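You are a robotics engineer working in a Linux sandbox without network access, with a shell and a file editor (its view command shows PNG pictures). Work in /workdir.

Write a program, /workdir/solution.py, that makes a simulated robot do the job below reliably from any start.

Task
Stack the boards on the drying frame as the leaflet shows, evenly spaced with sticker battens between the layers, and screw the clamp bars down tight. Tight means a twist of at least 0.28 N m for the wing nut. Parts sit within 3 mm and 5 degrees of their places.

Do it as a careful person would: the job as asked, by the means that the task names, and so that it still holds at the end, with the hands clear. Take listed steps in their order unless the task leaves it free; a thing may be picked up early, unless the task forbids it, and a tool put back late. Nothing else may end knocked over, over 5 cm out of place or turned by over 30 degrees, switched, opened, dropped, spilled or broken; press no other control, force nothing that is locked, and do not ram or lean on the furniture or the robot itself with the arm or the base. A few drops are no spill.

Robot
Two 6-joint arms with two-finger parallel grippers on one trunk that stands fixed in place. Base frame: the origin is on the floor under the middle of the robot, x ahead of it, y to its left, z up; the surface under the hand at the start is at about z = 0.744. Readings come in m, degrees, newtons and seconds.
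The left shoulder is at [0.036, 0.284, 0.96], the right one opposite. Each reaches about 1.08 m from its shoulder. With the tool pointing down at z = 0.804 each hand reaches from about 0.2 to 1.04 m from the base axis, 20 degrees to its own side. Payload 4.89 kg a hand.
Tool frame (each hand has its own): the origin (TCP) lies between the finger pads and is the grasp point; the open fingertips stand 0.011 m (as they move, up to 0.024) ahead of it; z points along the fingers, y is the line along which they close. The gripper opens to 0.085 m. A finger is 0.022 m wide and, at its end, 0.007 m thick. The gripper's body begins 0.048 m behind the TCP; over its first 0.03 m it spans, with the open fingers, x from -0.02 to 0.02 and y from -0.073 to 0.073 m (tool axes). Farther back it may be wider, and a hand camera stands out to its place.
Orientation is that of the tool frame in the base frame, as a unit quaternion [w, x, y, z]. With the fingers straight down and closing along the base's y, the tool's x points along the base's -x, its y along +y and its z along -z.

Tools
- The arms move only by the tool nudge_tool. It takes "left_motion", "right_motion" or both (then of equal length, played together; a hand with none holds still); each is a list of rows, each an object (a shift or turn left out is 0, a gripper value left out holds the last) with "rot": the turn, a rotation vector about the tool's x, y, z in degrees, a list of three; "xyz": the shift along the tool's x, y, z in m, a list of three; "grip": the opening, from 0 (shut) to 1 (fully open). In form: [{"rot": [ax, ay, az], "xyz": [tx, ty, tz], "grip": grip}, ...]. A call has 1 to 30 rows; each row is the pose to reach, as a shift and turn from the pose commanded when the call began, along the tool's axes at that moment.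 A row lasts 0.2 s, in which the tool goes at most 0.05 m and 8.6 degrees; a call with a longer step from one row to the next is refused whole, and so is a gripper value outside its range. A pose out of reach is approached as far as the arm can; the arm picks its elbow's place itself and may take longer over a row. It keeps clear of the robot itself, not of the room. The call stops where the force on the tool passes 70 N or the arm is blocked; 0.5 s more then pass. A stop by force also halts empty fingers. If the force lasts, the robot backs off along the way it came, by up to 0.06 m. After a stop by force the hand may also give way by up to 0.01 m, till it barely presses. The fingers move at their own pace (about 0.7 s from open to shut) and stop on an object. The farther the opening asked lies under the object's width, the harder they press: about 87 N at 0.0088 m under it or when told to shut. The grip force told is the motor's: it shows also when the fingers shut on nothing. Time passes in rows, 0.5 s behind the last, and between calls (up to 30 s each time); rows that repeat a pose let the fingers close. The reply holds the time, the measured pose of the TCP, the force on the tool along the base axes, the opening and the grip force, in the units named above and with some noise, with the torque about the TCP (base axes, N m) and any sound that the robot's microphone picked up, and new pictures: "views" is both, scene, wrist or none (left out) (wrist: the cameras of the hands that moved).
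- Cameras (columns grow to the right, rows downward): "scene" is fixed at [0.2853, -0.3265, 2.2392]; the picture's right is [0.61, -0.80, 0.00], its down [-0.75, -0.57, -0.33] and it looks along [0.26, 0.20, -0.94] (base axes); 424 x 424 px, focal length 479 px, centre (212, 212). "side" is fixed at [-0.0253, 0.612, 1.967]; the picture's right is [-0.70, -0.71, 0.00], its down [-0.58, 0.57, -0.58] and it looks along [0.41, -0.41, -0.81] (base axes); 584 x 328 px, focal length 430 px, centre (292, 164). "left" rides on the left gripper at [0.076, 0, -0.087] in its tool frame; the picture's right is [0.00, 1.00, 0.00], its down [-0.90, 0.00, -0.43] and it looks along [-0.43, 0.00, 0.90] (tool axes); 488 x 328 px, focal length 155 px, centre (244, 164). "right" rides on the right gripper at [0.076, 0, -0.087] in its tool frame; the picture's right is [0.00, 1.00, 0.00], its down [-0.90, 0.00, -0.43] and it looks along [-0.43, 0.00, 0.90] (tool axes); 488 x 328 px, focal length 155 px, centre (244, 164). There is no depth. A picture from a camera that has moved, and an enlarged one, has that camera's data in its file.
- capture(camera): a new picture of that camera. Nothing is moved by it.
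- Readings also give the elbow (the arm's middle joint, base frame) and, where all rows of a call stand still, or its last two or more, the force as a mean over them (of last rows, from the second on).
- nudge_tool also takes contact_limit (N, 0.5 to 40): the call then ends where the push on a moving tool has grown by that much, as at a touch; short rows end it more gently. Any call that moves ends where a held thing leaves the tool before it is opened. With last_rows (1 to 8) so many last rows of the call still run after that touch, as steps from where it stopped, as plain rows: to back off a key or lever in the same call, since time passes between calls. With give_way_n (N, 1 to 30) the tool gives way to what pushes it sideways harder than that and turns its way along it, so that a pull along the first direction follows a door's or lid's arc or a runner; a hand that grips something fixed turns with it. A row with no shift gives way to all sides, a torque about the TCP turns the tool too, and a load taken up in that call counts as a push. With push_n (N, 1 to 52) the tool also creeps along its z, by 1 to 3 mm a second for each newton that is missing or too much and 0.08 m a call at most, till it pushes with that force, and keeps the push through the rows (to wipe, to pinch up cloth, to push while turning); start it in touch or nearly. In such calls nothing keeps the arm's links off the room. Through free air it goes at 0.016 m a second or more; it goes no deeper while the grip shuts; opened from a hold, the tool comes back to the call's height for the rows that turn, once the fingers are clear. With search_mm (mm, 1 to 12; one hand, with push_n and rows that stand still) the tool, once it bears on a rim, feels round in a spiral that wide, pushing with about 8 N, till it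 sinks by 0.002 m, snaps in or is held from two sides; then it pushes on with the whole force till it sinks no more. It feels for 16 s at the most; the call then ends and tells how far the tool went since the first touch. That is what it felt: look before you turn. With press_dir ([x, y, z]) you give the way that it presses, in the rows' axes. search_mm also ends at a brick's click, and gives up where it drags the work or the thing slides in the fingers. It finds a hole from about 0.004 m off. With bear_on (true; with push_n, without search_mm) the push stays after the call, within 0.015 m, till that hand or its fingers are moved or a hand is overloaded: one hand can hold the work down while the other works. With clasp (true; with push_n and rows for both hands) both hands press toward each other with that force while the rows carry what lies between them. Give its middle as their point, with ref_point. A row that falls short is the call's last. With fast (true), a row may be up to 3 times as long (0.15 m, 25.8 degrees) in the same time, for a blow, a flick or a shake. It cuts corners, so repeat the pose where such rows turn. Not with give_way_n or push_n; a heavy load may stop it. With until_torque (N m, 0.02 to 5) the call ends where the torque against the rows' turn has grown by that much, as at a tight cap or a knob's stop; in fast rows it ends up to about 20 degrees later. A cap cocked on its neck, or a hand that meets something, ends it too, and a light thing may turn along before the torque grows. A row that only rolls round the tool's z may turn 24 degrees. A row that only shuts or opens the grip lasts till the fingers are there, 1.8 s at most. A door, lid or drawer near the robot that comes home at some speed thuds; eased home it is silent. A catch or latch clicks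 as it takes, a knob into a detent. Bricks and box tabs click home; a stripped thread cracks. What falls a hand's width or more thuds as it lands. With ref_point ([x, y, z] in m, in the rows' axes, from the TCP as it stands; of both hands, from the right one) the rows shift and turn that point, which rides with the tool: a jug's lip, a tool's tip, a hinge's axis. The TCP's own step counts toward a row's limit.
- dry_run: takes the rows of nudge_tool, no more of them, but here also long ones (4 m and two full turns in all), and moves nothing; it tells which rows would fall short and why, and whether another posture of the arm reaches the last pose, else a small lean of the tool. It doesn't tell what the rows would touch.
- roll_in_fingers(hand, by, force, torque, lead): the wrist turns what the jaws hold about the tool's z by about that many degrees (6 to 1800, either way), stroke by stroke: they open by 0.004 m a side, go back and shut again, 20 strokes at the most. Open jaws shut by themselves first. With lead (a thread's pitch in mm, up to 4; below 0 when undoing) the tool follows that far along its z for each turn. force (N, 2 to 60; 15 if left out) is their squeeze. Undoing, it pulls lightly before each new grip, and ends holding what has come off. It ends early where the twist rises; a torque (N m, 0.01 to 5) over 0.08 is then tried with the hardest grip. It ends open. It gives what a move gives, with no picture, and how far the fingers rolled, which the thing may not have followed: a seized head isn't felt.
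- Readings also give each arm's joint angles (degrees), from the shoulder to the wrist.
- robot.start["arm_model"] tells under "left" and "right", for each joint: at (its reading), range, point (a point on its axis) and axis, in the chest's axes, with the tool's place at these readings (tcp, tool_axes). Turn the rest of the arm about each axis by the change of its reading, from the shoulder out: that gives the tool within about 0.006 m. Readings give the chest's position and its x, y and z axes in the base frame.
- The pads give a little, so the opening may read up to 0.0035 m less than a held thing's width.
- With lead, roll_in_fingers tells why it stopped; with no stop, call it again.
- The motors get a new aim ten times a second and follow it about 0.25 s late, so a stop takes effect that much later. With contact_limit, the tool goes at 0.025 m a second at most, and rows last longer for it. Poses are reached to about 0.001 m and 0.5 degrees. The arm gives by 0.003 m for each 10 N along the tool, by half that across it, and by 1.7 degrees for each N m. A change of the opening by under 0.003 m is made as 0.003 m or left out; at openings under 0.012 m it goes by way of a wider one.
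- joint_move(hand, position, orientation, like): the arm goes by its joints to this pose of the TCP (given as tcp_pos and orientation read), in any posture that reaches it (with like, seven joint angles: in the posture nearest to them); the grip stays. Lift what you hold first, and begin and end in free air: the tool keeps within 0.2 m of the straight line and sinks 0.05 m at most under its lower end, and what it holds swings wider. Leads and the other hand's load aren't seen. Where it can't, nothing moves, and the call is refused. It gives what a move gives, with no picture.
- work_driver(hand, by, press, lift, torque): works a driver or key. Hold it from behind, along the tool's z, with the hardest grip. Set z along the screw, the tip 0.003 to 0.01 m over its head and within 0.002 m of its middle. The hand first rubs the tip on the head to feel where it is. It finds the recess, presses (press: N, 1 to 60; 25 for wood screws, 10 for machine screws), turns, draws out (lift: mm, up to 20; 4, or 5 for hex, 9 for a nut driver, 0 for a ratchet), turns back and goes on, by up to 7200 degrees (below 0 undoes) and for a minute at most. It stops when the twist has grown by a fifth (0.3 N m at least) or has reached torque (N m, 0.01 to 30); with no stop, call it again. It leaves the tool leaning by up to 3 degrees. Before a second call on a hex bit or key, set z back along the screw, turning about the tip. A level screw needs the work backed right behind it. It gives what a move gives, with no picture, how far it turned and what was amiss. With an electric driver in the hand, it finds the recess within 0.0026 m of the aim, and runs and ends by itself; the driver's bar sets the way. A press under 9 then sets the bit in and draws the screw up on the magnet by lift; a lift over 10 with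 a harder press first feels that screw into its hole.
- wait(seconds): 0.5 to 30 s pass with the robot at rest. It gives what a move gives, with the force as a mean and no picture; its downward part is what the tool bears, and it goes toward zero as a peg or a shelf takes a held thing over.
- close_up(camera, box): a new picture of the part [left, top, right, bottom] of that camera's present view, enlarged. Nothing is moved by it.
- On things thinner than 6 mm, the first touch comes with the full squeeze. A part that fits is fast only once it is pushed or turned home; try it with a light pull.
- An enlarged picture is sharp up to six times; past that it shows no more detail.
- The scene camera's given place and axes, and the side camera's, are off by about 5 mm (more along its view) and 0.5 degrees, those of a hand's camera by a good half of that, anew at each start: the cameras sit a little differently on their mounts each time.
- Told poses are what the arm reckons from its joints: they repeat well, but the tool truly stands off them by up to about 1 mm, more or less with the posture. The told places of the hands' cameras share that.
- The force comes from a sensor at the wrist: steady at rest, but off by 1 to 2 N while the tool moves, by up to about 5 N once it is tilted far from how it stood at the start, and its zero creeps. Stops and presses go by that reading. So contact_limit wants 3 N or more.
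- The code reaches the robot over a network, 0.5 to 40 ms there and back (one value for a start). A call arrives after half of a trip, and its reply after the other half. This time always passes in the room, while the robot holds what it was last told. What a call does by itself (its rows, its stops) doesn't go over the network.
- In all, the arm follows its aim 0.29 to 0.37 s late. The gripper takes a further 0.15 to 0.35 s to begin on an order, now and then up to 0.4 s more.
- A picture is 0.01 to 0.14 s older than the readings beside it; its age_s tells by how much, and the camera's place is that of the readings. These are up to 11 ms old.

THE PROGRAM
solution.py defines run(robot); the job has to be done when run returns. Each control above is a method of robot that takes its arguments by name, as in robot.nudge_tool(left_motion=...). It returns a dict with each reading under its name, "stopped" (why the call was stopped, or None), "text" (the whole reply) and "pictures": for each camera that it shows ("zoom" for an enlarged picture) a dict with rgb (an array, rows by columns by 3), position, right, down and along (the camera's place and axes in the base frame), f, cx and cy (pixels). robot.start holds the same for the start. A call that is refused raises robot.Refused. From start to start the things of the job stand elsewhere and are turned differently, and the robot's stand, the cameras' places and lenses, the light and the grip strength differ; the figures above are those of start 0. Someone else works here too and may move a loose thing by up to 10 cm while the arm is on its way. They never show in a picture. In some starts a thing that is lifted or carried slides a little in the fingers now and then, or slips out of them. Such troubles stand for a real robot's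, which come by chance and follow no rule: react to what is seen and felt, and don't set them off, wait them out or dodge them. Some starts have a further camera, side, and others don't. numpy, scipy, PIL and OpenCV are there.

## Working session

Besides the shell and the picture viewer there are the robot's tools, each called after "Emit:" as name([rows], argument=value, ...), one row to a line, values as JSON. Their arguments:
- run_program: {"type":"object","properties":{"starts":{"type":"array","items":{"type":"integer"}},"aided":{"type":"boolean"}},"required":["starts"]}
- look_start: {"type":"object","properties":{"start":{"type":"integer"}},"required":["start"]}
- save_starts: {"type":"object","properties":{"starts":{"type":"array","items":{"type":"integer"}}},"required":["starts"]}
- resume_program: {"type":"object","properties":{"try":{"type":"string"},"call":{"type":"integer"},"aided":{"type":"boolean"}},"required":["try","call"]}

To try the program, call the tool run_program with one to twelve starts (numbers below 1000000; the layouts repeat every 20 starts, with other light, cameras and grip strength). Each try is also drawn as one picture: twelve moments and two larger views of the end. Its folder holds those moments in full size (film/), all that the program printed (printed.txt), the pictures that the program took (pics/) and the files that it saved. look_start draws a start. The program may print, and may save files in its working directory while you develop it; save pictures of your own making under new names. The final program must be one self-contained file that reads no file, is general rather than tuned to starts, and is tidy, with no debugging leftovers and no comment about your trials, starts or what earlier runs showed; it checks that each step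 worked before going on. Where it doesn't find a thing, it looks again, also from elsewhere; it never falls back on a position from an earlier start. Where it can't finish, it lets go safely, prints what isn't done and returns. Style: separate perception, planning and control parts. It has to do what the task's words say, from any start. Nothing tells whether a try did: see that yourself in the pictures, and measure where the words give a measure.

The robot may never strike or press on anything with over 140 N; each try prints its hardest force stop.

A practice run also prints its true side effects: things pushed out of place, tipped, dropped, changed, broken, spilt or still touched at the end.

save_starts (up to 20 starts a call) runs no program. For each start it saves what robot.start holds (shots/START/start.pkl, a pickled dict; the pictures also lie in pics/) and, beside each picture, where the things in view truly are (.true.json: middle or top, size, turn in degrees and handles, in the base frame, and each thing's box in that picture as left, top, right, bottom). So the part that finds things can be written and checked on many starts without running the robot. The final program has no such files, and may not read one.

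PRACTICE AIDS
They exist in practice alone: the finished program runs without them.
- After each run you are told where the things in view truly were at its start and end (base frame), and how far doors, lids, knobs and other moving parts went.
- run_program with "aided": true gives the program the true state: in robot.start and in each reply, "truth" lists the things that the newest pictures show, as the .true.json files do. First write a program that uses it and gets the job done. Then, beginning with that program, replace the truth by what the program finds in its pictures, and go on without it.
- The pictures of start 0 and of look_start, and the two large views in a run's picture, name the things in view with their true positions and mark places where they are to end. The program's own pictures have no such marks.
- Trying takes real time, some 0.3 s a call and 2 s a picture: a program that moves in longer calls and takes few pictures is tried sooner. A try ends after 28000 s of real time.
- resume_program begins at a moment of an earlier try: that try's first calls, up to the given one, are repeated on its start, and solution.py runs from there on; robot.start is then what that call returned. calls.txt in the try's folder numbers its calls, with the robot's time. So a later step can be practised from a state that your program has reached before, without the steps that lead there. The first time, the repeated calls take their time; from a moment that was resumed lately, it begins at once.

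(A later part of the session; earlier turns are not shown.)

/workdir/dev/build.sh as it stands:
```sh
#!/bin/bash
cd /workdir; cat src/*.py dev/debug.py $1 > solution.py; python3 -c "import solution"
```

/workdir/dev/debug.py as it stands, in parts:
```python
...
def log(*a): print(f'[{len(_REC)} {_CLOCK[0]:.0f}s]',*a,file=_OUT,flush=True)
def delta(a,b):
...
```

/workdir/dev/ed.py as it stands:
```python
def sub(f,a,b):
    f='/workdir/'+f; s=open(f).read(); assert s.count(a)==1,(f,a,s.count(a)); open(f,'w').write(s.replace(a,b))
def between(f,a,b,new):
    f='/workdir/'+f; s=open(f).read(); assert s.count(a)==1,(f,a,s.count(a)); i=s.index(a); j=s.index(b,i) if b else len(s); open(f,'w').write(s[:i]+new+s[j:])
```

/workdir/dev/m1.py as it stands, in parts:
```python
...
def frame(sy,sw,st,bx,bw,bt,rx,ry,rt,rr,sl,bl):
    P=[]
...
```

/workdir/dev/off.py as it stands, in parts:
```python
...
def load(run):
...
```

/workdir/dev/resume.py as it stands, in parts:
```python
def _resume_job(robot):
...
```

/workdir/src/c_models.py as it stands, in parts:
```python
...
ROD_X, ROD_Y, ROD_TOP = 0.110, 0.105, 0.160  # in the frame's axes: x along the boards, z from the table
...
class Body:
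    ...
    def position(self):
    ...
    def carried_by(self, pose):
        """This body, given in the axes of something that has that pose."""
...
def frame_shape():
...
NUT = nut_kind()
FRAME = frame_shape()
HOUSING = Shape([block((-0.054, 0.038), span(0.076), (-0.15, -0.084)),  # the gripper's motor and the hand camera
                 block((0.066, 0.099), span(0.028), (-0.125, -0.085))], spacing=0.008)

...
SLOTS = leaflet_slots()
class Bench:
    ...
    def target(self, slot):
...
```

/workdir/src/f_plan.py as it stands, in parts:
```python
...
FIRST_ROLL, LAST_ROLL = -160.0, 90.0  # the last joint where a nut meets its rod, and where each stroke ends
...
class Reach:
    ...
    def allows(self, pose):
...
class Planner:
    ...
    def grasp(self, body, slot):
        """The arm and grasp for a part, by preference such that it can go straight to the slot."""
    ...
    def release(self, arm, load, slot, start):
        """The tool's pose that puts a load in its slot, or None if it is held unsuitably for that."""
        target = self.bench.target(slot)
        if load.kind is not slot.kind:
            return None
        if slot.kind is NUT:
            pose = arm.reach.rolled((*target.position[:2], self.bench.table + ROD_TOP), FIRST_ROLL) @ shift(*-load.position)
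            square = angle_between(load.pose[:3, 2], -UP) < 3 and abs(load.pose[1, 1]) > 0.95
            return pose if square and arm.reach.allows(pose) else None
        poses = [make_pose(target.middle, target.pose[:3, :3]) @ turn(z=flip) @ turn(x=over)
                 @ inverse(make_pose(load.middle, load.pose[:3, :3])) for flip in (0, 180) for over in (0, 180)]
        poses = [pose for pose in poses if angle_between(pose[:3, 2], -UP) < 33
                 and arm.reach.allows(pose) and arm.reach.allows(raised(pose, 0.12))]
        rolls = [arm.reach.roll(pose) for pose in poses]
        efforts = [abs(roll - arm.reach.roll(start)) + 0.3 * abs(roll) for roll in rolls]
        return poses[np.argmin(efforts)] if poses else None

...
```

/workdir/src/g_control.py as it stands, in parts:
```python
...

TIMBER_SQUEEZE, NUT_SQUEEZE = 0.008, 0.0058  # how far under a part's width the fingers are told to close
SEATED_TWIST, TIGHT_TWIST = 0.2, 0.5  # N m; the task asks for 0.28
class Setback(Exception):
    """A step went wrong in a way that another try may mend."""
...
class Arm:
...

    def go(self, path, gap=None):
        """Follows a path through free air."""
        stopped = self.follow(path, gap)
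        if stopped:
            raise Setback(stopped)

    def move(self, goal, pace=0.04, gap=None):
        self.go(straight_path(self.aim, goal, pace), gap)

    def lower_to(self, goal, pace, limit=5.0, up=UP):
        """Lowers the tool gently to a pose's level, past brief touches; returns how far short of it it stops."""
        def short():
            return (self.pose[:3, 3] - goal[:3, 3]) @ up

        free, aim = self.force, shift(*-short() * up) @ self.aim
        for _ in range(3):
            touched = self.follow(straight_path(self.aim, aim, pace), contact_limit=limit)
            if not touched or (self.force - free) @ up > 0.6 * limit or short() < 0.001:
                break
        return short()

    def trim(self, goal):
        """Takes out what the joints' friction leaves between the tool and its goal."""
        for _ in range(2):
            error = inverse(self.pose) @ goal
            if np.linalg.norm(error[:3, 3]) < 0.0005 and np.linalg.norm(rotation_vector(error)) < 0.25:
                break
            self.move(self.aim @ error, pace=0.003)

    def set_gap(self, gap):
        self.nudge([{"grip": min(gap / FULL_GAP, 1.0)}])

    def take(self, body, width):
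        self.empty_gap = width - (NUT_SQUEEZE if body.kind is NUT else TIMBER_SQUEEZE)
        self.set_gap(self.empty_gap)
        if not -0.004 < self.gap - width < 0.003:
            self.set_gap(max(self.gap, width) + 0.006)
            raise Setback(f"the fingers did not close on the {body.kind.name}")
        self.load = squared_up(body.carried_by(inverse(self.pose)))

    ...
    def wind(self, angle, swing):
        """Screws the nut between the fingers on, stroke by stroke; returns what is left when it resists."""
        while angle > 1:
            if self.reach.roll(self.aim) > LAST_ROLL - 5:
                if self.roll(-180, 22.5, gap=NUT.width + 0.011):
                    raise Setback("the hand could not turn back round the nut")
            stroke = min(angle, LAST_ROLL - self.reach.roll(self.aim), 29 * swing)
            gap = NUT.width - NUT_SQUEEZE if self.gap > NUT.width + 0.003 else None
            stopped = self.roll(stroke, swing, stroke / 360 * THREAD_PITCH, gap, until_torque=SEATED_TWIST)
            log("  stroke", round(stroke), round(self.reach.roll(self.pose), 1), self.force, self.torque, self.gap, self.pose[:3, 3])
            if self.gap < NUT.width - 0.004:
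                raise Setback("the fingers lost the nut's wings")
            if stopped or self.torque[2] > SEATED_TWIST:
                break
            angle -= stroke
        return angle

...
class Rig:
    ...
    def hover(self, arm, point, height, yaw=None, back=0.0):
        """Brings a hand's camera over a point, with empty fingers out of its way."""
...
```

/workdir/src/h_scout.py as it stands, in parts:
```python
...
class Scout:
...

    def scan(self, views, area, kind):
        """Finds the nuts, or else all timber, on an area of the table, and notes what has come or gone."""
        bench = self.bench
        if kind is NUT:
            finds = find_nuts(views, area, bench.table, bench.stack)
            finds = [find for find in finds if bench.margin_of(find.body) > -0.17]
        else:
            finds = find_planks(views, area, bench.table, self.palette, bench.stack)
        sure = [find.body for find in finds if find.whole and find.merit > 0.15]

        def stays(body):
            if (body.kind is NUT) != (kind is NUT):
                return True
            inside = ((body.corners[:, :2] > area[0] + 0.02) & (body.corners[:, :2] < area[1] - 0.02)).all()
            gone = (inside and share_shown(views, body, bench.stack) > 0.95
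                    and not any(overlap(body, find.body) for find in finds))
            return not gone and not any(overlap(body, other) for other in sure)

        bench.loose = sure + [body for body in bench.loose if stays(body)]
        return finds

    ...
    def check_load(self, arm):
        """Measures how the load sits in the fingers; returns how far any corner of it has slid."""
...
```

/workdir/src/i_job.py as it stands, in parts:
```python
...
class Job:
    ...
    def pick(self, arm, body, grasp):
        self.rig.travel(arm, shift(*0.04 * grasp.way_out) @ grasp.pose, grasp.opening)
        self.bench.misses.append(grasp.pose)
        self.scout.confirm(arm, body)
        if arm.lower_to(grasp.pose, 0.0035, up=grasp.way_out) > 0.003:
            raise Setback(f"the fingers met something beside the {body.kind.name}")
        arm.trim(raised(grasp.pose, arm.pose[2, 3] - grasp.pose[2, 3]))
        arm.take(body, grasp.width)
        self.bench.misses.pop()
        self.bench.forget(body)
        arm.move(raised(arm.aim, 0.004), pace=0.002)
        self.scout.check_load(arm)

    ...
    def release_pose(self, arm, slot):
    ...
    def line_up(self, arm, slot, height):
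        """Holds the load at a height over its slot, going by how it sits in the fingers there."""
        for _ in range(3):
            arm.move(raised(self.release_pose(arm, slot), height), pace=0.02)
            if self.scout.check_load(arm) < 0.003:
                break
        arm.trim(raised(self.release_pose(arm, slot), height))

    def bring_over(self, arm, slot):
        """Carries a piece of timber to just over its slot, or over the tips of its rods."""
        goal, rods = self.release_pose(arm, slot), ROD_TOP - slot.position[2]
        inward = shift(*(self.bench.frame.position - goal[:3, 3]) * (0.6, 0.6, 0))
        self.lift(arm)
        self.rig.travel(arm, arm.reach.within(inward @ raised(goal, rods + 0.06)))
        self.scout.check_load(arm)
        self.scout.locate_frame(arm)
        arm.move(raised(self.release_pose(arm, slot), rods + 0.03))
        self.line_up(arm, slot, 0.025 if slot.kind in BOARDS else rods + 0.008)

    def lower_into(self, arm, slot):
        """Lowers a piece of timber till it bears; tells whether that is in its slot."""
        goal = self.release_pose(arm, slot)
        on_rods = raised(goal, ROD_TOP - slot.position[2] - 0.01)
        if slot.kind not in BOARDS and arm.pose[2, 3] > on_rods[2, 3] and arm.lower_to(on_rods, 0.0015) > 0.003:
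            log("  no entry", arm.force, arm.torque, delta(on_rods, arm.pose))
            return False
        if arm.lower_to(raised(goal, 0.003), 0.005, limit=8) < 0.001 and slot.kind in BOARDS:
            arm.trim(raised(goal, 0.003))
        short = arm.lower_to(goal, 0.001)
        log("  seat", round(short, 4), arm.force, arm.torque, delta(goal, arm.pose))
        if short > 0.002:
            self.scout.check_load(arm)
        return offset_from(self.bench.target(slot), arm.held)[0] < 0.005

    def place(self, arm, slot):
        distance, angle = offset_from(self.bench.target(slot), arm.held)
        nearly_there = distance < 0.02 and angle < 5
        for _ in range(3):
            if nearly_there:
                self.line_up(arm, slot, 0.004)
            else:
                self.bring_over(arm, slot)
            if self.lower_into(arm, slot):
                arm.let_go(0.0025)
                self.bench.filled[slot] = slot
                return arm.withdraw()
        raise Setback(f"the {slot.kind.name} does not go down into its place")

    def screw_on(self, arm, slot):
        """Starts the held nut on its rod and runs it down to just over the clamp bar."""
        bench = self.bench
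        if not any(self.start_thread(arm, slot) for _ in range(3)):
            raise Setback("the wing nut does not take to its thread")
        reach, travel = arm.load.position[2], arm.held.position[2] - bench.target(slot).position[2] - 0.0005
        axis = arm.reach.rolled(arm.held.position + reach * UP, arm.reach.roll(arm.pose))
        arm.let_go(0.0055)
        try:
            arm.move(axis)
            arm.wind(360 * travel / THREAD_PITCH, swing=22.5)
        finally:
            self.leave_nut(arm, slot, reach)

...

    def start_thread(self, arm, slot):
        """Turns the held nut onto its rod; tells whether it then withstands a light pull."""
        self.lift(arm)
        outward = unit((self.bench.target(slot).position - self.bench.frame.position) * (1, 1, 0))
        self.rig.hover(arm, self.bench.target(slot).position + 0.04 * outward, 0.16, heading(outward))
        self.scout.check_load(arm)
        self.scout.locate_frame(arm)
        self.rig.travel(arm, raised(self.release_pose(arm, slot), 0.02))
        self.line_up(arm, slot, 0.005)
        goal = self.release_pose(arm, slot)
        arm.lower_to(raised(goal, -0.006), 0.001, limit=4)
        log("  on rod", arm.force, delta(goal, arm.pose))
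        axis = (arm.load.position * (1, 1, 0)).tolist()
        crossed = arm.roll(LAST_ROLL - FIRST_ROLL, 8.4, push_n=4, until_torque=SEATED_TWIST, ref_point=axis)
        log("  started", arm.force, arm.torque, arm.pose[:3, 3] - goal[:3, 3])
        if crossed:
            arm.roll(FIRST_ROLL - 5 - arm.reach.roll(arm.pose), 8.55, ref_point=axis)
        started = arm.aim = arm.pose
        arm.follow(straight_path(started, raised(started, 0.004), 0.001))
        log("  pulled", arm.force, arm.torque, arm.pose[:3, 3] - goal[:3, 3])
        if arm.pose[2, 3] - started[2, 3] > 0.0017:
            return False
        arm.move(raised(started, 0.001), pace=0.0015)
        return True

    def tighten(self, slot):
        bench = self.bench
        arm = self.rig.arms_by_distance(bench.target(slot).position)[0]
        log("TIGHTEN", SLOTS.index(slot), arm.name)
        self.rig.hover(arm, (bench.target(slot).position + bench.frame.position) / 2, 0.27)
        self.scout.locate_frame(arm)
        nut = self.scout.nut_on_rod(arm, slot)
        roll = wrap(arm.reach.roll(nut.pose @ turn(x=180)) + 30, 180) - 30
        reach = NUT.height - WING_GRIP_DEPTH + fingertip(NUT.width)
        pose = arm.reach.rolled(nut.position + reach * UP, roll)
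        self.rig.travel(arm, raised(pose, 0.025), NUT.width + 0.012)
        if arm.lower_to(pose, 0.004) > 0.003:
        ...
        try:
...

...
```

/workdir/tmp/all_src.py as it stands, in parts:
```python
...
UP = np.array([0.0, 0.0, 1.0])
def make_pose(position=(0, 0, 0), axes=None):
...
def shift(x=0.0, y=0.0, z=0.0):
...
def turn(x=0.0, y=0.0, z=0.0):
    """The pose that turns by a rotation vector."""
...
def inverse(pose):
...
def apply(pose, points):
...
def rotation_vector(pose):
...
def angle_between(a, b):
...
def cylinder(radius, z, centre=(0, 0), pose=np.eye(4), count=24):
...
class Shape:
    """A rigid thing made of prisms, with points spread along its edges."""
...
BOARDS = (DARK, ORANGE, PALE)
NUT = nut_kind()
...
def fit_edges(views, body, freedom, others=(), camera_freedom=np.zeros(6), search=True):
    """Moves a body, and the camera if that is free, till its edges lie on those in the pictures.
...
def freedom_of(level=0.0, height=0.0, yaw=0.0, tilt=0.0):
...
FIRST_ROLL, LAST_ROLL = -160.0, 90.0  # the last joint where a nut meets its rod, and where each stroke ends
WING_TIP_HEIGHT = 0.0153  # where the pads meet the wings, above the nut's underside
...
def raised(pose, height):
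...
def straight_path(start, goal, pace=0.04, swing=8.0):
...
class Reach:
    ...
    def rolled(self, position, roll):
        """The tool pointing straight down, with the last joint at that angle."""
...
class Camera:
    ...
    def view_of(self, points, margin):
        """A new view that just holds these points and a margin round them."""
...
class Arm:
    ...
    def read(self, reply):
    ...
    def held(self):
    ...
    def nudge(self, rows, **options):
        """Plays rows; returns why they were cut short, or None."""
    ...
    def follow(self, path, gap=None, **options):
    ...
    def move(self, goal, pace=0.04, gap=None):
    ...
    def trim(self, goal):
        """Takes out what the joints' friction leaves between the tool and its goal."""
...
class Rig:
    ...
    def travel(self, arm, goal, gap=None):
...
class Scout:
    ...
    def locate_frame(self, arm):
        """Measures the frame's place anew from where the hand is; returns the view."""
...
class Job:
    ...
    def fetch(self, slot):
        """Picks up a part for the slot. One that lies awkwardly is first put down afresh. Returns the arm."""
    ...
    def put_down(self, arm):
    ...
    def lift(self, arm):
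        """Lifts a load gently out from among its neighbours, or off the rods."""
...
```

```bash
cd /workdir && python3 - <<'EOF'
exec(open('dev/ed.py').read())
sub('src/c_models.py','''FRAME = frame_shape()
''','''FRAME = frame_shape()
ROD_TIP = Shape([cylinder(0.004, (-0.008, -0.0025)), cylinder(0.003, (-0.0001, 0))], spacing=0.002)
''')
sub('src/h_scout.py','''    def scan(self, views, area, kind):''','''    def sight_rod(self, arm, slot):
        """Corrects the frame's place by the tip of the rod under the hand; tells whether the tip was seen."""
        bench = self.bench
        tip = Body(ROD_TIP, bench.frame.pose @ shift(*slot.position[:2], ROD_TOP))
        fit = fit_edges([arm.camera.view_of(tip.corners, 0.02)], tip, freedom_of(0.0012))
        log("  rod", round(fit.support, 2), delta(tip.pose, fit.body.pose))
        if fit.support > 0.78:
            bench.frame = bench.frame.carried_by(shift(*fit.body.position - tip.position))
        return fit.support > 0.78

    def scan(self, views, area, kind):''')
EOF
cat > dev/r1.py <<'EOF'
def _run(robot):
    job=_resume_job(robot); b=job.bench
    arm=job.fetch(SLOTS[-4])
    for slot,offs in zip(SLOTS[-3:],(((0,0),(0,0.8),(0,-0.8),(0.8,0),(-0.8,0)),((0,0),(0,1.3),(-1.3,0),(1.3,0)),((0,0),(0.7,0.7),(-0.7,-0.7),(2,0)))):
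        for off in offs:
            job.lift(arm)
            goal=arm.reach.rolled((*b.target(slot).position[:2],b.table+ROD_TOP),FIRST_ROLL)@shift(*-arm.load.position)
            job.rig.travel(arm, raised(goal, 0.028))
            job.scout.check_load(arm); job.scout.sight_rod(arm,slot)
            goal=arm.reach.rolled((*b.target(slot).position[:2],b.table+ROD_TOP),FIRST_ROLL)@shift(*-arm.load.position)
            g=goal@shift(*np.array(off)/1000)
            arm.move(raised(g,0.003),pace=0.01); arm.trim(raised(g,0.003)); free=arm.force
            log('OFF',off,delta(goal,arm.pose),'load',arm.load.position,rotation_vector(turn(x=180)@arm.load.pose))
            arm.follow(straight_path(arm.aim,raised(arm.aim,-0.009),0.001),contact_limit=4)
            log('touch',delta(goal,arm.pose),(arm.force-free)@goal[:3,:3])
            arm.nudge([{}]*6,push_n=free[2]+7); arm.aim=arm.pose
            log('push',delta(goal,arm.pose),(arm.force-free)@goal[:3,:3]); job.scout.check_load(arm)
            for i in range(2):
                lean=arm.held.pose[:3,2]*(1,1,0)
                if np.linalg.norm(lean)<0.03: break
                arm.move(shift(*-lean*WING_TIP_HEIGHT)@arm.aim); arm.nudge([{}]*4,push_n=free[2]+7); arm.aim=arm.pose
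                log('right',lean,delta(goal,arm.pose),(arm.force-free)@goal[:3,:3]); job.scout.check_load(arm)
            arm.move(raised(arm.aim,0.01),pace=0.002)
    job.put_down(arm)
EOF
cp tmp/state_013_486.pkl tmp/state.pkl; dev/build.sh "dev/resume.py dev/r1.py"
```

```text
(no output)
```

Emit:
resume_program(try="013_start2", call=486)

```text
start 2: the program ran to its end; ended at 926 s after 187 calls; force stops 0; side effects: none; picture: runs/019_start2/film.png
truly, at the start (base frame, m): drying frame middle [0.667, -0.024, 0.819], turned -91.0 degrees; dark board middle [0.476, 0.349, 0.749], turned -95.0 degrees; dark board middle [0.779, 0.31, 0.749], turned -91.0 degrees; dark board middle [0.458, -0.443, 0.749], turned -93.0 degrees; sticker batten middle [0.603, -0.374, 0.747], turned 86.0 degrees; sticker batten middle [0.675, -0.35, 0.747], turned -92.0 degrees; orange board middle [0.554, 0.375, 0.749], turned 92.0 degrees; orange board middle [0.696, 0.301, 0.749], turned -95.0 degrees; orange board middle [0.931, 0.332, 0.749], turned -93.0 degrees; sticker batten middle [0.724, -0.38, 0.747], turned -89.0 degrees; sticker batten middle [0.772, -0.393, 0.747], turned -92.0 degrees; pale board middle [0.624, 0.295, 0.749], turned -90.0 degrees; pale board middle [0.843, 0.277, 0.749], turned -89.0 degrees; pale board middle [0.53, -0.409, 0.749], turned -87.0 degrees; clamp bar middle [0.824, -0.39, 0.751], turned -92.0 degrees; clamp bar middle [0.881, -0.351, 0.751], turned -91.0 degrees
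truly, at the end (base frame, m): drying frame middle [0.666, -0.025, 0.819], turned -91.0 degrees; dark board middle [0.603, -0.024, 0.795], turned -91.0 degrees; dark board middle [0.666, -0.025, 0.795], turned -91.0 degrees; dark board middle [0.728, -0.027, 0.795], turned -91.0 degrees; sticker batten middle [0.669, 0.086, 0.811], turned 179.0 degrees; sticker batten middle [0.664, -0.135, 0.811], turned 179.0 degrees; orange board middle [0.604, -0.025, 0.827], turned 89.0 degrees; orange board middle [0.667, -0.025, 0.827], turned -91.0 degrees; orange board middle [0.729, -0.027, 0.827], turned -91.0 degrees; sticker batten middle [0.664, -0.136, 0.843], turned -1.0 degrees; sticker batten middle [0.668, 0.085, 0.843], turned -1.0 degrees; pale board middle [0.665, -0.025, 0.859], turned -91.0 degrees; pale board middle [0.603, -0.024, 0.859], turned -91.0 degrees; pale board middle [0.728, -0.027, 0.859], turned -91.0 degrees; clamp bar middle [0.669, 0.085, 0.879], turned -1.0 degrees; clamp bar middle [0.664, -0.135, 0.879], turned 179.0 degrees
```

```bash
cd /workdir && cut -c1-170 runs/019_start2/out.txt | grep -v "~"
```

```text
[3 724s]   nut [0.79, 0.62] True [ 0.4507 -0.0177  0.7396] 1.0 [ 0.2 -0.   0. ]mm [ 0.    0.   -0.08]deg
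[5 724s]   grasp 0.01 right [ 0.     -0.      0.0302] [-0.  0. -1.] 0.055799999999999995 room 0.0122 roll 30
[7 728s]   still there 0.94 0.91 [-0.1 -0.2  0.6]mm [0. 0. 0.]deg
[13 736s]   load 0.95 1.0 [0.  0.3 0.9]mm [-0.25 -0.57 -0.07]deg gap 0.042
[16 744s]   load 0.99 0.99 [ 0.2 -0.3  0.2]mm [-0.35 -0.28  0.16]deg gap 0.042
[17 744s]   rod 0.93 [-0.3 -0.2  0. ]mm [0. 0. 0.]deg
[20 748s] OFF (0, 0) [ 0.1  0.4 -3.4]mm [-0.47 -0.33 -0.01]deg load [-0.0006 -0.0001  0.0298] [  1.8692  -1.1371 179.8914]
[21 750s] touch [ 0.2 -0.2  2.3]mm [-0.35 -0.33 -0.01]deg [-0.7986  0.0481 -0.    ]
[22 752s] push [ 0.2 -0.2  2.3]mm [-0.35 -0.33 -0.01]deg [-2.4534  0.849  -6.6   ]
[23 752s]   load 0.98 0.99 [-0.3  0.1 -0.2]mm [-0.05  0.57  0.06]deg gap 0.042
[27 756s]   load 0.99 1.0 [ 0.1 -0.2  0.1]mm [-0.3   0.03 -0.19]deg gap 0.042
[28 756s]   rod 0.89 [-0.2  0.2  0. ]mm [0. 0. 0.]deg
[31 760s] OFF (0, 0.8) [ 0.7  0.6 -3.5]mm [ 0.    0.11 -0.02]deg load [-0.0005 -0.0001  0.03  ] [  0.9372  -1.6848 179.7563]
[32 762s] touch [0.7 1.2 1.4]mm [0.12 0.11 0.09]deg [0.8314 2.1538 0.1   ]
[33 764s] push [0.5 1.2 2.5]mm [0.23 0.11 0.09]deg [-0.4086  1.5274 -7.5   ]
[34 764s]   load 0.98 0.99 [0.  0.2 0.2]mm [ 0.49 -0.32  0.28]deg gap 0.042
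[38 768s]   load 0.99 1.0 [ 0.1  0.1 -0.2]mm [-0.1   0.21  0.03]deg gap 0.042
[39 768s]   rod 0.93 [-1.8 -0.   0. ]mm [0. 0. 0.]deg
[42 772s] OFF (0, -0.8) [-0.2 -0.7 -3.6]mm [ 0.35  0.22 -0.08]deg load [-0.0006  0.0001  0.03  ] [  -1.1072    1.0675 -179.9106]
[43 774s] touch [-0.4 -0.3  2.7]mm [ 0.23  0.11 -0.08]deg [ 0.7921 -0.1505 -0.9   ]
[44 775s] push [-0.4 -0.3  2.7]mm [ 0.24  0.22 -0.08]deg [-1.1722  0.4753 -7.4   ]
[45 775s]   load 0.98 0.99 [-0.1  0.2  0.1]mm [ 0.57 -0.54  0.23]deg gap 0.042
[48 779s]   load 0.99 0.98 [-0.1 -0.   0.2]mm [-0.13  0.45 -0.11]deg gap 0.042
[49 779s]   rod 0.89 [0.2 0.4 0. ]mm [0. 0. 0.]deg
[52 782s] OFF (0.8, 0) [ 1.5 -0.6 -2.6]mm [-0.24 -0.34  0.41]deg load [-0.0004  0.0003  0.0297] [  -1.246     0.3823 -179.7868]
[53 784s] touch [ 1.4 -0.4  1.1]mm [-0.24 -0.34  0.41]deg [ 0.0252  0.3992 -0.4   ]
[54 786s] push [ 1.3 -0.4  1.2]mm [-0.23 -0.11  0.41]deg [-1.8585  0.7184 -6.9   ]
[55 786s]   load 0.97 0.99 [ 1.3  0.  -0.1]mm [ 0.16 -4.23  0.16]deg gap 0.042
[57 788s] right [ 0.0894 -0.0032  0.    ] [ 1.  -0.4  1.3]mm [-0.23  0.12  0.41]deg [ 1.4161  0.2113 -6.6   ]
[58 788s]   load 0.97 1.0 [ 0.1 -0.1  0. ]mm [ 0.07 -0.21 -0.16]deg gap 0.042
[60 791s] right [ 0.0891 -0.0021  0.    ] [ 0.8 -0.3  1.5]mm [-0.22  0.35  0.41]deg [ 4.5972 -0.1896 -6.1   ]
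[61 791s]   load 0.97 0.96 [-0.2  0.1  0.4]mm [-0.24  0.43  0.09]deg gap 0.042
[65 795s]   load 0.98 1.0 [-0.2 -0.1 -0.1]mm [-0.29  0.2  -0.44]deg gap 0.042
[66 795s]   rod 0.91 [ 0.2 -0.   0. ]mm [0. 0. 0.]deg
[69 799s] OFF (-0.8, 0) [-0.3 -0.3 -2.8]mm [-0.22  0.24 -0.04]deg load [-0.0014  0.0002  0.0296] [  7.2135  -0.8123 179.7037]
[70 801s] touch [-0.9 -0.1  2.2]mm [-0.11  0.12 -0.15]deg [ 0.7797 -0.3495 -0.7   ]
[71 803s] push [-0.9 -0.1  2.2]mm [-0.11  0.23 -0.15]deg [-0.3742  0.4242 -7.4   ]
[72 803s]   load 0.99 0.99 [-0.7 -0.2 -0.4]mm [0.07 3.43 0.25]deg gap 0.042
[76 809s]   load 1.0 1.0 [0.  0.1 0.2]mm [ 0.24  0.13 -0.35]deg gap 0.042
[77 809s]   rod 0.89 [0.7 0.8 0. ]mm [0. 0. 0.]deg
[80 812s] OFF (0, 0) [ 0.3  0.2 -3.1]mm [ 0.1   0.24 -0.03]deg load [-0.0007  0.0001  0.0298] [  1.6273  -0.3344 179.7337]
[81 815s] touch [-0.7 -0.3  1.1]mm [ 0.1   0.24 -0.03]deg [ 0.3427 -0.3641 -0.8   ]
[82 816s] push [-0.5 -0.2  1.2]mm [ 0.22  0.24 -0.15]deg [ 0.0334 -0.2981 -7.5   ]
[83 816s]   load 0.99 1.0 [-1.   0.  -0.1]mm [0.07 2.9  0.32]deg gap 0.042
[85 819s] right [-0.0358 -0.0104  0.    ] [-0.2 -0.   1.3]mm [ 0.11  0.01 -0.15]deg [-2.8271  0.0859 -7.9   ]
[86 819s]   load 1.0 1.0 [ 0.5 -0.2  0. ]mm [-0.19 -0.03 -0.15]deg gap 0.042
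[88 821s] right [-0.031  -0.0115  0.    ] [-0.2 -0.   1.3]mm [ 0.23  0.01 -0.15]deg [-2.7389  0.1964 -7.7   ]
[89 821s]   load 1.0 1.0 [-0.1  0.   0. ]mm [-0.05  0.04 -0.03]deg gap 0.042
[93 826s]   load 0.99 0.99 [0.6 0.  0. ]mm [ 0.42 -3.04 -0.06]deg gap 0.042
[94 826s]   rod 0.89 [0.3 0.2 0. ]mm [0. 0. 0.]deg
[97 829s] OFF (0, 1.3) [ 0.3  1.4 -2.9]mm [-0.36  0.21 -0.12]deg load [-0.0007 -0.0001  0.03  ] [  1.8335   0.0437 179.8052]
[98 831s] touch [0.6 1.  0.7]mm [-0.36  0.21 -0.12]deg [-0.3081 -0.8397 -0.1   ]
[99 833s] push [0.4 1.  2.6]mm [-0.24  0.22 -0.24]deg [-0.6844 -0.1776 -8.    ]
[100 833s]   load 0.99 0.95 [-0.5  0.3  0.6]mm [-0.32 -0.21  0.19]deg gap 0.042
[104 837s]   load 1.0 1.0 [ 0.4 -0.1 -0.2]mm [-0.12  0.23 -0.48]deg gap 0.042
[105 837s]   rod 0.89 [-1.1 -0.5  0. ]mm [0. 0. 0.]deg
[108 841s] OFF (-1.3, 0) [-0.8  0.1 -2.6]mm [-0.33 -0.25 -0.21]deg load [-0.0006  0.0001  0.0296] [  1.8091  -0.6344 179.5028]
[109 843s] touch [-0.7  0.1  1. ]mm [-0.33 -0.25 -0.21]deg [ 0.0551 -0.497  -1.3   ]
[110 845s] push [-0.7  0.1  1. ]mm [-0.33 -0.25 -0.21]deg [ 0.3533 -0.4639 -6.    ]
[111 845s]   load 1.0 1.0 [-1.3  0.1 -0. ]mm [0.04 4.24 0.32]deg gap 0.042
[113 847s] right [-0.0491 -0.0058  0.    ] [-0.7  0.1  1.1]mm [-0.22 -0.24 -0.21]deg [ 0.3313 -0.2651 -7.6   ]
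[114 847s]   load 1.0 1.0 [-0.1  0.   0.2]mm [-0.07 -0.1  -0.27]deg gap 0.042
[116 850s] right [-0.0471 -0.0088  0.    ] [-0.3 -0.1  1.2]mm [-0.32 -0.36 -0.21]deg [-2.1756 -0.342  -7.9   ]
[117 850s]   load 0.99 0.97 [ 0.3 -0.  -0.1]mm [ 0.02 -0.29  0.19]deg gap 0.042
[121 854s]   load 1.0 1.0 [-0.2 -0.2 -0.2]mm [ 0.15  0.43 -0.24]deg gap 0.042
[122 854s]   rod 0.94 [ 0.  -0.1  0. ]mm [0. 0. 0.]deg
[125 858s] OFF (1.3, 0) [ 0.8 -0.1 -3. ]mm [ 0.2   0.47 -0.21]deg load [0.0007 0.     0.0297] [ -4.8914  -0.3878 179.4281]
[126 860s] touch [ 1.2 -0.2  2. ]mm [ 0.09  0.46 -0.21]deg [-0.4306  0.2541 -0.2   ]
[127 861s] push [ 1.1 -0.2  2. ]mm [ 0.08  0.58 -0.32]deg [-1.1815  0.6739 -7.    ]
[128 861s]   load 0.99 0.98 [ 1.4  0.4 -0.1]mm [ 0.03 -5.   -0.03]deg gap 0.042
[132 867s]   load 0.99 1.0 [-0.5 -0.5  0.3]mm [-0.38  0.39 -0.16]deg gap 0.042
[133 867s]   rod 0.85 [0.2 0.1 0. ]mm [0. 0. 0.]deg
[136 870s] OFF (0, 0) [-0.  -0.1 -2.9]mm [ 0.21  0.14 -0.54]deg load [-0.0001 -0.0001  0.0296] [  2.3229  -0.9678 179.2911]
[137 872s] touch [-0.4  0.   2.2]mm [ 0.21  0.14 -0.43]deg [-0.0523  0.606  -0.4   ]
[138 874s] push [-0.4  0.   2.2]mm [ 0.21  0.14 -0.54]deg [-1.3663  1.3013 -8.2   ]
[139 874s]   load 0.99 1.0 [0.  0.2 0.1]mm [-0.17  0.31 -0.29]deg gap 0.042
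[143 878s]   load 0.98 1.0 [ 0.1 -0.2 -0.2]mm [ 0.3   0.23 -0.04]deg gap 0.042
[144 878s]   rod 0.88 [-0.3  0.7  0. ]mm [0. 0. 0.]deg
[147 882s] OFF (0.7, 0.7) [ 1.   0.4 -3.6]mm [ 0.04 -0.34  0.04]deg load [-0.0002 -0.0001  0.0297] [  1.4805  -0.7597 178.9652]
[148 884s] touch [0.6 0.2 2.3]mm [ 0.14 -0.21  0.04]deg [-0.0524  0.606   0.1   ]
[149 886s] push [0.6 0.2 2.3]mm [ 0.14 -0.21  0.04]deg [-1.0263  1.1819 -6.4   ]
[150 886s]   load 0.98 1.0 [-0.   0.1 -0. ]mm [-0.37  0.53 -0.34]deg gap 0.042
[154 890s]   load 0.99 1.0 [ 0.1 -0.   0. ]mm [ 0.37 -0.36  0.14]deg gap 0.042
[155 890s]   rod 0.87 [-0.2 -0.2  0. ]mm [0. 0. 0.]deg
[158 894s] OFF (-0.7, -0.7) [-0.  -1.5 -2.9]mm [-0.   -0.    0.02]deg load [-0.0003 -0.      0.0297] [  1.2225  -0.7546 178.7637]
[159 896s] touch [-0.1 -0.9  2.4]mm [ 0.01 -0.11  0.02]deg [ 0.4443  2.6949 -0.8   ]
[160 898s] push [-0.1 -0.9  2.5]mm [-0.   -0.    0.02]deg [-0.6683  2.203  -6.9   ]
[161 898s]   load 1.0 1.0 [-0.2  0.2  0.2]mm [-0.18 -0.22 -0.22]deg gap 0.042
[165 902s]   load 0.98 0.98 [-0.1 -0.  -0.3]mm [-0.06  0.02  0.06]deg gap 0.042
[166 902s]   rod 0.9 [0.7 0.2 0. ]mm [0. 0. 0.]deg
[169 906s] OFF (2, 0) [ 1.7 -0.5 -3.6]mm [-0.   -0.    0.08]deg load [-0.      0.0001  0.0298] [  1.5356  -1.1249 178.5963]
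[170 908s] touch [ 1.5 -0.2  0.7]mm [-0.   -0.    0.08]deg [ 0.0968  0.0249 -0.2   ]
[171 910s] push [ 1.4 -0.2  1.1]mm [-0.03  0.23  0.19]deg [-1.5802  0.5224 -6.    ]
[172 910s]   load 0.97 0.99 [1.4 0.2 0. ]mm [ 0.39 -5.21  0.17]deg gap 0.042
[174 912s] right [0.1025 0.0183 0.    ] [ 1.3 -0.4  1.2]mm [-0.17  0.44  0.19]deg [ 1.6903  1.0549 -5.7   ]
[175 912s]   load 0.98 0.99 [ 0.1 -0.2 -0. ]mm [ 0.07 -0.02  0.08]deg gap 0.042
[177 914s] right [0.0985 0.021  0.    ] [ 1.1 -0.   1.4]mm [-0.09  0.68  0.19]deg [ 3.1649  1.7445 -8.3   ]
[178 914s]   load 0.98 1.0 [ 0.1 -0.2  0.1]mm [0.1  0.28 0.02]deg gap 0.042
[180 916s]   put down [0.5601 0.2372 0.7396] [ 0.087  -0.0562 -0.9946] -105
[183 921s]   load 0.99 1.0 [ 0.1  0.1 -0.6]mm [ 0.05  0.3  -0.28]deg gap 0.042
[185 924s]   down 0.0005 [-1.1  0.   3.9]
[187 926s] END real 276 cpu 2
```

```bash
cd /workdir && cat > dev/r2.py <<'EOF'
def _run(robot):
    job=_resume_job(robot); b=job.bench
    arm=job.rig.arms[0]
    for x,y,roll in ((0.56,-0.13,-160),(0.75,-0.13,-160),(0.56,0.08,-160),(0.42,-0.1,-160),(0.66,0,-90),(0.5,-0.1,30)):
        goal=arm.reach.rolled((x,y,b.table+0.215),roll)
        for mode in ('plain','trim','glide','glide2'):
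            job.rig.travel(arm, shift(0.01,0.02)@raised(goal, 0.05)); arm.move(raised(goal,0.028))
            out=[]
            def rec(): out.append((inverse(goal)@arm.pose)[:3,3].round(4)*1000)
            def glide(h,pace,gain=1,**o):
                e=(raised(goal,h)[:3,3]-arm.pose[:3,3])*(gain,gain,1)
                arm.follow(straight_path(arm.aim,shift(*e)@arm.aim,pace),**o); rec()
            rec()
            if mode=='plain':
                glide(0.008,0.01,0); glide(0.002,0.002,0); glide(-0.001,0.001,0,contact_limit=4); glide(-0.003,0.001,0,contact_limit=4)
            if mode=='trim':
                arm.move(raised(goal,0.003),pace=0.01); rec(); arm.trim(raised(goal,0.003)); rec(); glide(-0.001,0.001,0,contact_limit=4); glide(-0.003,0.001,0,contact_limit=4)
            if mode=='glide':
                glide(0.008,0.01); glide(0.002,0.002); glide(-0.001,0.001,contact_limit=4); glide(-0.003,0.001,0,contact_limit=4)
            if mode=='glide2':
                glide(0.012,0.004,0); glide(0.006,0.001); glide(0.002,0.001); glide(-0.001,0.001,0,contact_limit=4)
            log(x,y,roll,mode,*out)
EOF
dev/build.sh "dev/resume.py dev/r2.py"
```

```text
(no output)
```

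Emit:
resume_program(try="013_start2", call=486)

```text
start 2: the program ran to its end; ended at 948 s after 150 calls; force stops 0; side effects: none; picture: runs/020_start2/film.png
truly, at the start (base frame, m): drying frame middle [0.667, -0.024, 0.819], turned -91.0 degrees; dark board middle [0.476, 0.349, 0.749], turned -95.0 degrees; dark board middle [0.779, 0.31, 0.749], turned -91.0 degrees; dark board middle [0.458, -0.443, 0.749], turned -93.0 degrees; sticker batten middle [0.603, -0.374, 0.747], turned 86.0 degrees; sticker batten middle [0.675, -0.35, 0.747], turned -92.0 degrees; orange board middle [0.554, 0.375, 0.749], turned 92.0 degrees; orange board middle [0.696, 0.301, 0.749], turned -95.0 degrees; orange board middle [0.931, 0.332, 0.749], turned -93.0 degrees; sticker batten middle [0.724, -0.38, 0.747], turned -89.0 degrees; sticker batten middle [0.772, -0.393, 0.747], turned -92.0 degrees; pale board middle [0.624, 0.295, 0.749], turned -90.0 degrees; pale board middle [0.843, 0.277, 0.749], turned -89.0 degrees; pale board middle [0.53, -0.409, 0.749], turned -87.0 degrees; clamp bar middle [0.824, -0.39, 0.751], turned -92.0 degrees; clamp bar middle [0.881, -0.351, 0.751], turned -91.0 degrees
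truly, at the end (base frame, m): drying frame middle [0.667, -0.024, 0.819], turned -91.0 degrees; dark board middle [0.605, -0.023, 0.795], turned -91.0 degrees; dark board middle [0.667, -0.024, 0.795], turned -91.0 degrees; dark board middle [0.73, -0.026, 0.795], turned -91.0 degrees; sticker batten middle [0.67, 0.087, 0.811], turned 179.0 degrees; sticker batten middle [0.666, -0.134, 0.811], turned 179.0 degrees; orange board middle [0.606, -0.024, 0.827], turned 89.0 degrees; orange board middle [0.669, -0.024, 0.827], turned -91.0 degrees; orange board middle [0.731, -0.026, 0.827], turned -91.0 degrees; sticker batten middle [0.665, -0.135, 0.843], turned -1.0 degrees; sticker batten middle [0.67, 0.086, 0.843], turned -1.0 degrees; pale board middle [0.667, -0.024, 0.859], turned -91.0 degrees; pale board middle [0.605, -0.023, 0.859], turned -91.0 degrees; pale board middle [0.729, -0.026, 0.859], turned -91.0 degrees; clamp bar middle [0.67, 0.086, 0.879], turned -1.0 degrees; clamp bar middle [0.666, -0.134, 0.879], turned 179.0 degrees
```

```bash
cd /workdir && cut -c1-170 runs/020_start2/out.txt
```

```text
[6 734s] 0.56 -0.13 -160 plain [  3.5   0.5 -27.5] [ 3.3  0.7 -8.2] [ 3.6  0.9 -1.7] [3.6 0.5 1.4] [3.4 0.6 2.2]
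[13 743s] 0.56 -0.13 -160 trim [  2.8   0.8 -27.5] [ 3.   0.5 -2.5] [-0.2  0.1 -2.5] [-0.  -0.1  0.8] [-0.1  0.1  2.9]
[19 752s] 0.56 -0.13 -160 glide [  2.8   0.7 -27.9] [ 0.4  0.1 -7.8] [ 0.5 -0.  -2.2] [-0.9  0.1  1. ] [-0.8 -0.1  2.8]
[25 762s] 0.56 -0.13 -160 glide2 [  3.1   0.7 -27.5] [  3.1   0.6 -12.7] [ 0.8 -0.2 -5.5] [-0.1 -0.2 -2.6] [-0.2 -0.3  1.5]
[31 771s] 0.75 -0.13 -160 plain [  3.4   1.4 -28.2] [ 3.4  1.5 -7.5] [ 3.6  1.4 -2.6] [3.6 1.4 1.5] [3.5 1.4 2.5]
[38 780s] 0.75 -0.13 -160 trim [  3.5   1.3 -28. ] [ 3.9  0.9 -3.1] [ 0.4 -0.6 -3.1] [ 0.3 -0.6  1. ] [ 0.4 -0.7  3.1]
[44 789s] 0.75 -0.13 -160 glide [  3.5   1.4 -28.5] [-0.1 -0.5 -8.3] [-0.1  0.4 -2. ] [-0.2  0.3  1.2] [-0.1  0.2  3.2]
[50 799s] 0.75 -0.13 -160 glide2 [  3.2   1.2 -28.4] [  3.3   1.2 -12. ] [-0.2 -0.6 -6. ] [ 0.3  0.5 -2. ] [0.2 0.5 0.6]
[56 808s] 0.56 0.08 -160 plain [  4.    1.9 -28.7] [ 4.3  1.9 -7.2] [ 4.   1.9 -2. ] [3.7 1.8 1.1] [3.9 1.8 3.1]
[63 817s] 0.56 0.08 -160 trim [  3.7   1.8 -28.7] [ 4.2  1.9 -3.8] [ 0.4  0.  -2.8] [ 0.2 -0.   1.2] [0.4 0.1 2.9]
[69 825s] 0.56 0.08 -160 glide [  3.9   1.8 -28.6] [ 0.  -0.1 -7.9] [-0.5 -0.1 -2.2] [0.8 0.  1.1] [ 1.  -0.   3.1]
[75 835s] 0.56 0.08 -160 glide2 [  4.1   2.2 -28.7] [  3.7   2.1 -12.4] [ 0.3 -0.8 -5.7] [ 0.2  0.1 -1.5] [-0.1  0.5  0.6]
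[81 844s] 0.42 -0.1 -160 plain [  3.1   0.1 -28.7] [ 3.4  0.9 -7.7] [ 3.5  0.5 -1.9] [3.4 0.5 1.4] [3.5 0.4 2.1]
[88 854s] 0.42 -0.1 -160 trim [  3.6   0.8 -28.6] [ 3.8  0.1 -3.7] [-0.2 -0.  -3.7] [-0.4  0.1  0.7] [-0.3  0.2  3.1]
[94 862s] 0.42 -0.1 -160 glide [  3.9   0.7 -28.4] [-0.4 -0.  -8.5] [-0.1  0.2 -1.3] [ 0.1 -0.7  0.5] [-0.  -0.7  2.7]
[100 872s] 0.42 -0.1 -160 glide2 [  3.6   0.5 -28.8] [  3.6   0.5 -12. ] [-0.1  0.2 -5.9] [ 0.4 -0.1 -1.8] [0.1 0.2 0.1]
[106 882s] 0.66 0 -90 plain [  2.5  -3.1 -29.2] [ 2.6 -3.3 -7.7] [ 2.5 -3.4 -2.6] [ 2.7 -3.1  1.6] [ 2.8 -3.2  2.5]
[113 891s] 0.66 0 -90 trim [  2.7  -2.4 -29.1] [ 2.7 -3.3 -4.4] [-0.3 -0.5 -2.8] [-0.  -0.4  0.7] [-0.3 -0.6  2.5]
[119 899s] 0.66 0 -90 glide [  2.6  -2.3 -29.2] [ 0.1 -0.3 -8.4] [ 0.6 -0.2 -2.2] [-0.5 -0.7  1.5] [-0.6 -0.5  2.7]
[125 910s] 0.66 0 -90 glide2 [  3.2  -2.8 -29.5] [  3.1  -2.8 -11.8] [-0.  -0.4 -6.1] [-0.5  0.4 -2. ] [-0.6  0.5  0.9]
[131 921s] 0.5 -0.1 30 plain [ -3.3  -0.3 -29.3] [-3.4 -0.4 -8.5] [-3.6 -0.4 -1.3] [-3.3 -0.   0.7] [-3.6 -0.3  3.3]
[138 930s] 0.5 -0.1 30 trim [ -3.1  -0.5 -29.7] [-3.3 -0.2 -4.5] [-0.1  0.3 -2.6] [0.1 0.1 0.5] [-0.3 -0.8  3.5]
[144 938s] 0.5 -0.1 30 glide [ -3.4  -0.5 -29.4] [ 0.1  0.3 -8.4] [ 0.2  0.4 -1.9] [-0.2 -0.6  1.3] [-0.2 -0.6  3.1]
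[150 948s] 0.5 -0.1 30 glide2 [ -3.3  -0.3 -30. ] [ -3.4  -0.1 -11.7] [-0.3 -0.4 -6.5] [ 0.   0.3 -1.2] [-0.   0.6  0.6]
[150 948s] END real 114 cpu 1
```

```bash
cd /workdir && python3 - <<'EOF'
exec(open('dev/ed.py').read())
f='src/g_control.py'
sub(f,"TIMBER_SQUEEZE, NUT_SQUEEZE = 0.008, 0.0058  # how","SQUEEZE = 0.008  # how")
between(f,"    def go(self, path, gap=None):","    def set_gap(self, gap):",'''    def go(self, path, gap=None):
        """Follows a path through free air.

        Rows are relative, so the reckoned aim drifts with the way gone, while a single reading is off by
        the joints' friction: the two are blended.
        """
        way = np.linalg.norm(path[-1][:3, 3] - self.aim[:3, 3])
        stopped = self.follow(path, gap)
        if stopped:
            raise Setback(stopped)
        error = inverse(self.aim) @ self.pose
        self.aim = self.aim @ shift(*min(0.25 + 4 * way, 0.9) * error[:3, 3]) @ turn(*0.2 * rotation_vector(error))

    def move(self, goal, pace=0.04, gap=None):
        self.go(straight_path(self.aim, goal, pace), gap)

    def lower_to(self, goal, pace, limit=5.0, up=UP):
        """Lowers the tool gently to a pose, past brief touches; returns how far short of it it stops."""
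        short = np.inf
        for _ in range(4):
            touched = self.follow(straight_path(self.aim, goal, pace), contact_limit=limit)
            before, short = short, (self.pose[:3, 3] - goal[:3, 3]) @ up
            self.aim = shift(*short * up) @ goal if touched else goal
            if not touched or short < 0.001 or short > before - 0.0004:
                break
        return short

''')
sub(f,"width - (NUT_SQUEEZE if body.kind is NUT else TIMBER_SQUEEZE)","width - SQUEEZE")
sub(f,"NUT.width - NUT_SQUEEZE if","NUT.width - SQUEEZE if")
f='src/f_plan.py'
between(f,"            pose = arm.reach.rolled((*target.position[:2], self.bench.table + ROD_TOP), FIRST_ROLL)","        poses = [make_pose(target.middle",'''            pivot = apply(load.pose, WING_TIP_HEIGHT * UP)  # the rod's tip swings the nut upright about this
            pose = arm.reach.rolled((*target.position[:2], self.bench.table + ROD_TOP + WING_TIP_HEIGHT), FIRST_ROLL)
            square = angle_between(load.pose[:3, 2], -UP) < 7 and abs(load.pose[2, 1]) < 0.04 < 0.95 < abs(load.pose[1, 1])
            return pose @ shift(*-pivot) if square and arm.reach.allows(pose) else None
''')
f='src/i_job.py'
sub(f,"        arm.trim(raised(grasp.pose, arm.pose[2, 3] - grasp.pose[2, 3]))\n","")
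sub(f,"        arm.trim(raised(self.release_pose(arm, slot), height))\n","        arm.move(raised(self.release_pose(arm, slot), height - 0.003))\n")
sub(f,'''        if arm.lower_to(raised(goal, 0.003), 0.005, limit=8) < 0.001 and slot.kind in BOARDS:
            arm.trim(raised(goal, 0.003))
''','''        arm.lower_to(raised(goal, 0.003), 0.005, limit=8)
''')
sub(f,"self.line_up(arm, slot, 0.004)","self.line_up(arm, slot, 0.007)")
sub(f,"rods + 0.008)","rods + 0.01)")
sub(f,"if not any(self.start_thread(arm, slot) for _ in range(3)):","if not any(self.set_on_rod(arm, slot) and self.start_thread(arm) for _ in range(6)):")
between(f,"    def start_thread(self, arm, slot):","    def tighten(self, slot):",'''    def set_on_rod(self, arm, slot):
        """Lowers the held nut onto the tip of its rod; tells whether it sits square there."""
        self.lift(arm)
        self.rig.travel(arm, raised(self.release_pose(arm, slot), 0.03))
        self.scout.check_load(arm)
        if not self.scout.sight_rod(arm, slot):
            self.rig.hover(arm, self.bench.target(slot).position, 0.2)
            self.scout.locate_frame(arm)
            return False
        goal = self.release_pose(arm, slot)
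        arm.move(raised(goal, 0.012))
        arm.move(raised(goal, 0.003), pace=0.004)
        log("  over rod", arm.force, delta(goal, arm.pose))
        short = arm.lower_to(raised(goal, -0.006), 0.001, limit=4)
        log("  on rod", arm.force, delta(goal, arm.pose))
        self.scout.check_load(arm)
        log("  tilt", np.degrees(arm.held.pose[:3, 2] @ goal[:3, :2]))
        return 0.001 < short < 0.0055 and angle_between(arm.held.pose[:3, 2], UP) < 2.2

    def start_thread(self, arm):
        """Turns the held nut onto its rod; tells whether it then withstands a light pull."""
        axis = (arm.load.position * (1, 1, 0)).tolist()
        crossed = arm.roll(LAST_ROLL - FIRST_ROLL, 8.4, push_n=max(arm.force[2], -2) + 4, until_torque=SEATED_TWIST, ref_point=axis)
        log("  started", arm.force, arm.torque, arm.pose[:3, 3])
        if crossed:
            arm.roll(FIRST_ROLL - 5 - arm.reach.roll(arm.pose), 8.55, ref_point=axis)
        started = arm.aim = raised(arm.aim, arm.pose[2, 3] - arm.aim[2, 3])
        arm.follow(straight_path(started, raised(started, 0.0045), 0.001))
        log("  pulled", arm.force, arm.torque, arm.pose[:3, 3])
        if arm.pose[2, 3] - started[2, 3] > 0.0017:
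            return False
        arm.move(raised(started, 0.0013), pace=0.0015)
        return True

''')
EOF
dev/build.sh "dev/resume.py"
```

```text
(no output)
```

Emit:
resume_program(try="013_start2", call=486)

```text
start 2: the program ran to its end; ended at 1629 s after 449 calls; force stops 0; side effects: none; picture: runs/021_start2/film.png
truly, at the start (base frame, m): drying frame middle [0.667, -0.024, 0.819], turned -91.0 degrees; dark board middle [0.476, 0.349, 0.749], turned -95.0 degrees; dark board middle [0.779, 0.31, 0.749], turned -91.0 degrees; dark board middle [0.458, -0.443, 0.749], turned -93.0 degrees; sticker batten middle [0.603, -0.374, 0.747], turned 86.0 degrees; sticker batten middle [0.675, -0.35, 0.747], turned -92.0 degrees; orange board middle [0.554, 0.375, 0.749], turned 92.0 degrees; orange board middle [0.696, 0.301, 0.749], turned -95.0 degrees; orange board middle [0.931, 0.332, 0.749], turned -93.0 degrees; sticker batten middle [0.724, -0.38, 0.747], turned -89.0 degrees; sticker batten middle [0.772, -0.393, 0.747], turned -92.0 degrees; pale board middle [0.624, 0.295, 0.749], turned -90.0 degrees; pale board middle [0.843, 0.277, 0.749], turned -89.0 degrees; pale board middle [0.53, -0.409, 0.749], turned -87.0 degrees; clamp bar middle [0.824, -0.39, 0.751], turned -92.0 degrees; clamp bar middle [0.881, -0.351, 0.751], turned -91.0 degrees
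truly, at the end (base frame, m): drying frame middle [0.666, -0.023, 0.819], turned -91.0 degrees; dark board middle [0.603, -0.021, 0.794], turned -92.0 degrees; dark board middle [0.665, -0.022, 0.794], turned -91.0 degrees; dark board middle [0.728, -0.025, 0.794], turned -91.0 degrees; sticker batten middle [0.669, 0.088, 0.81], turned 179.0 degrees; sticker batten middle [0.664, -0.132, 0.81], turned 178.0 degrees; orange board middle [0.604, -0.022, 0.826], turned 88.0 degrees; orange board middle [0.667, -0.022, 0.826], turned -91.0 degrees; orange board middle [0.729, -0.024, 0.826], turned -92.0 degrees; sticker batten middle [0.663, -0.133, 0.842], turned -1.0 degrees; sticker batten middle [0.669, 0.088, 0.842], turned -1.0 degrees; pale board middle [0.666, -0.022, 0.858], turned -92.0 degrees; pale board middle [0.603, -0.021, 0.858], turned -92.0 degrees; pale board middle [0.728, -0.024, 0.858], turned -92.0 degrees; clamp bar middle [0.669, 0.088, 0.878], turned -2.0 degrees; clamp bar middle [0.664, -0.132, 0.878], turned 179.0 degrees
The stack is built and all wing nuts are tight.
```

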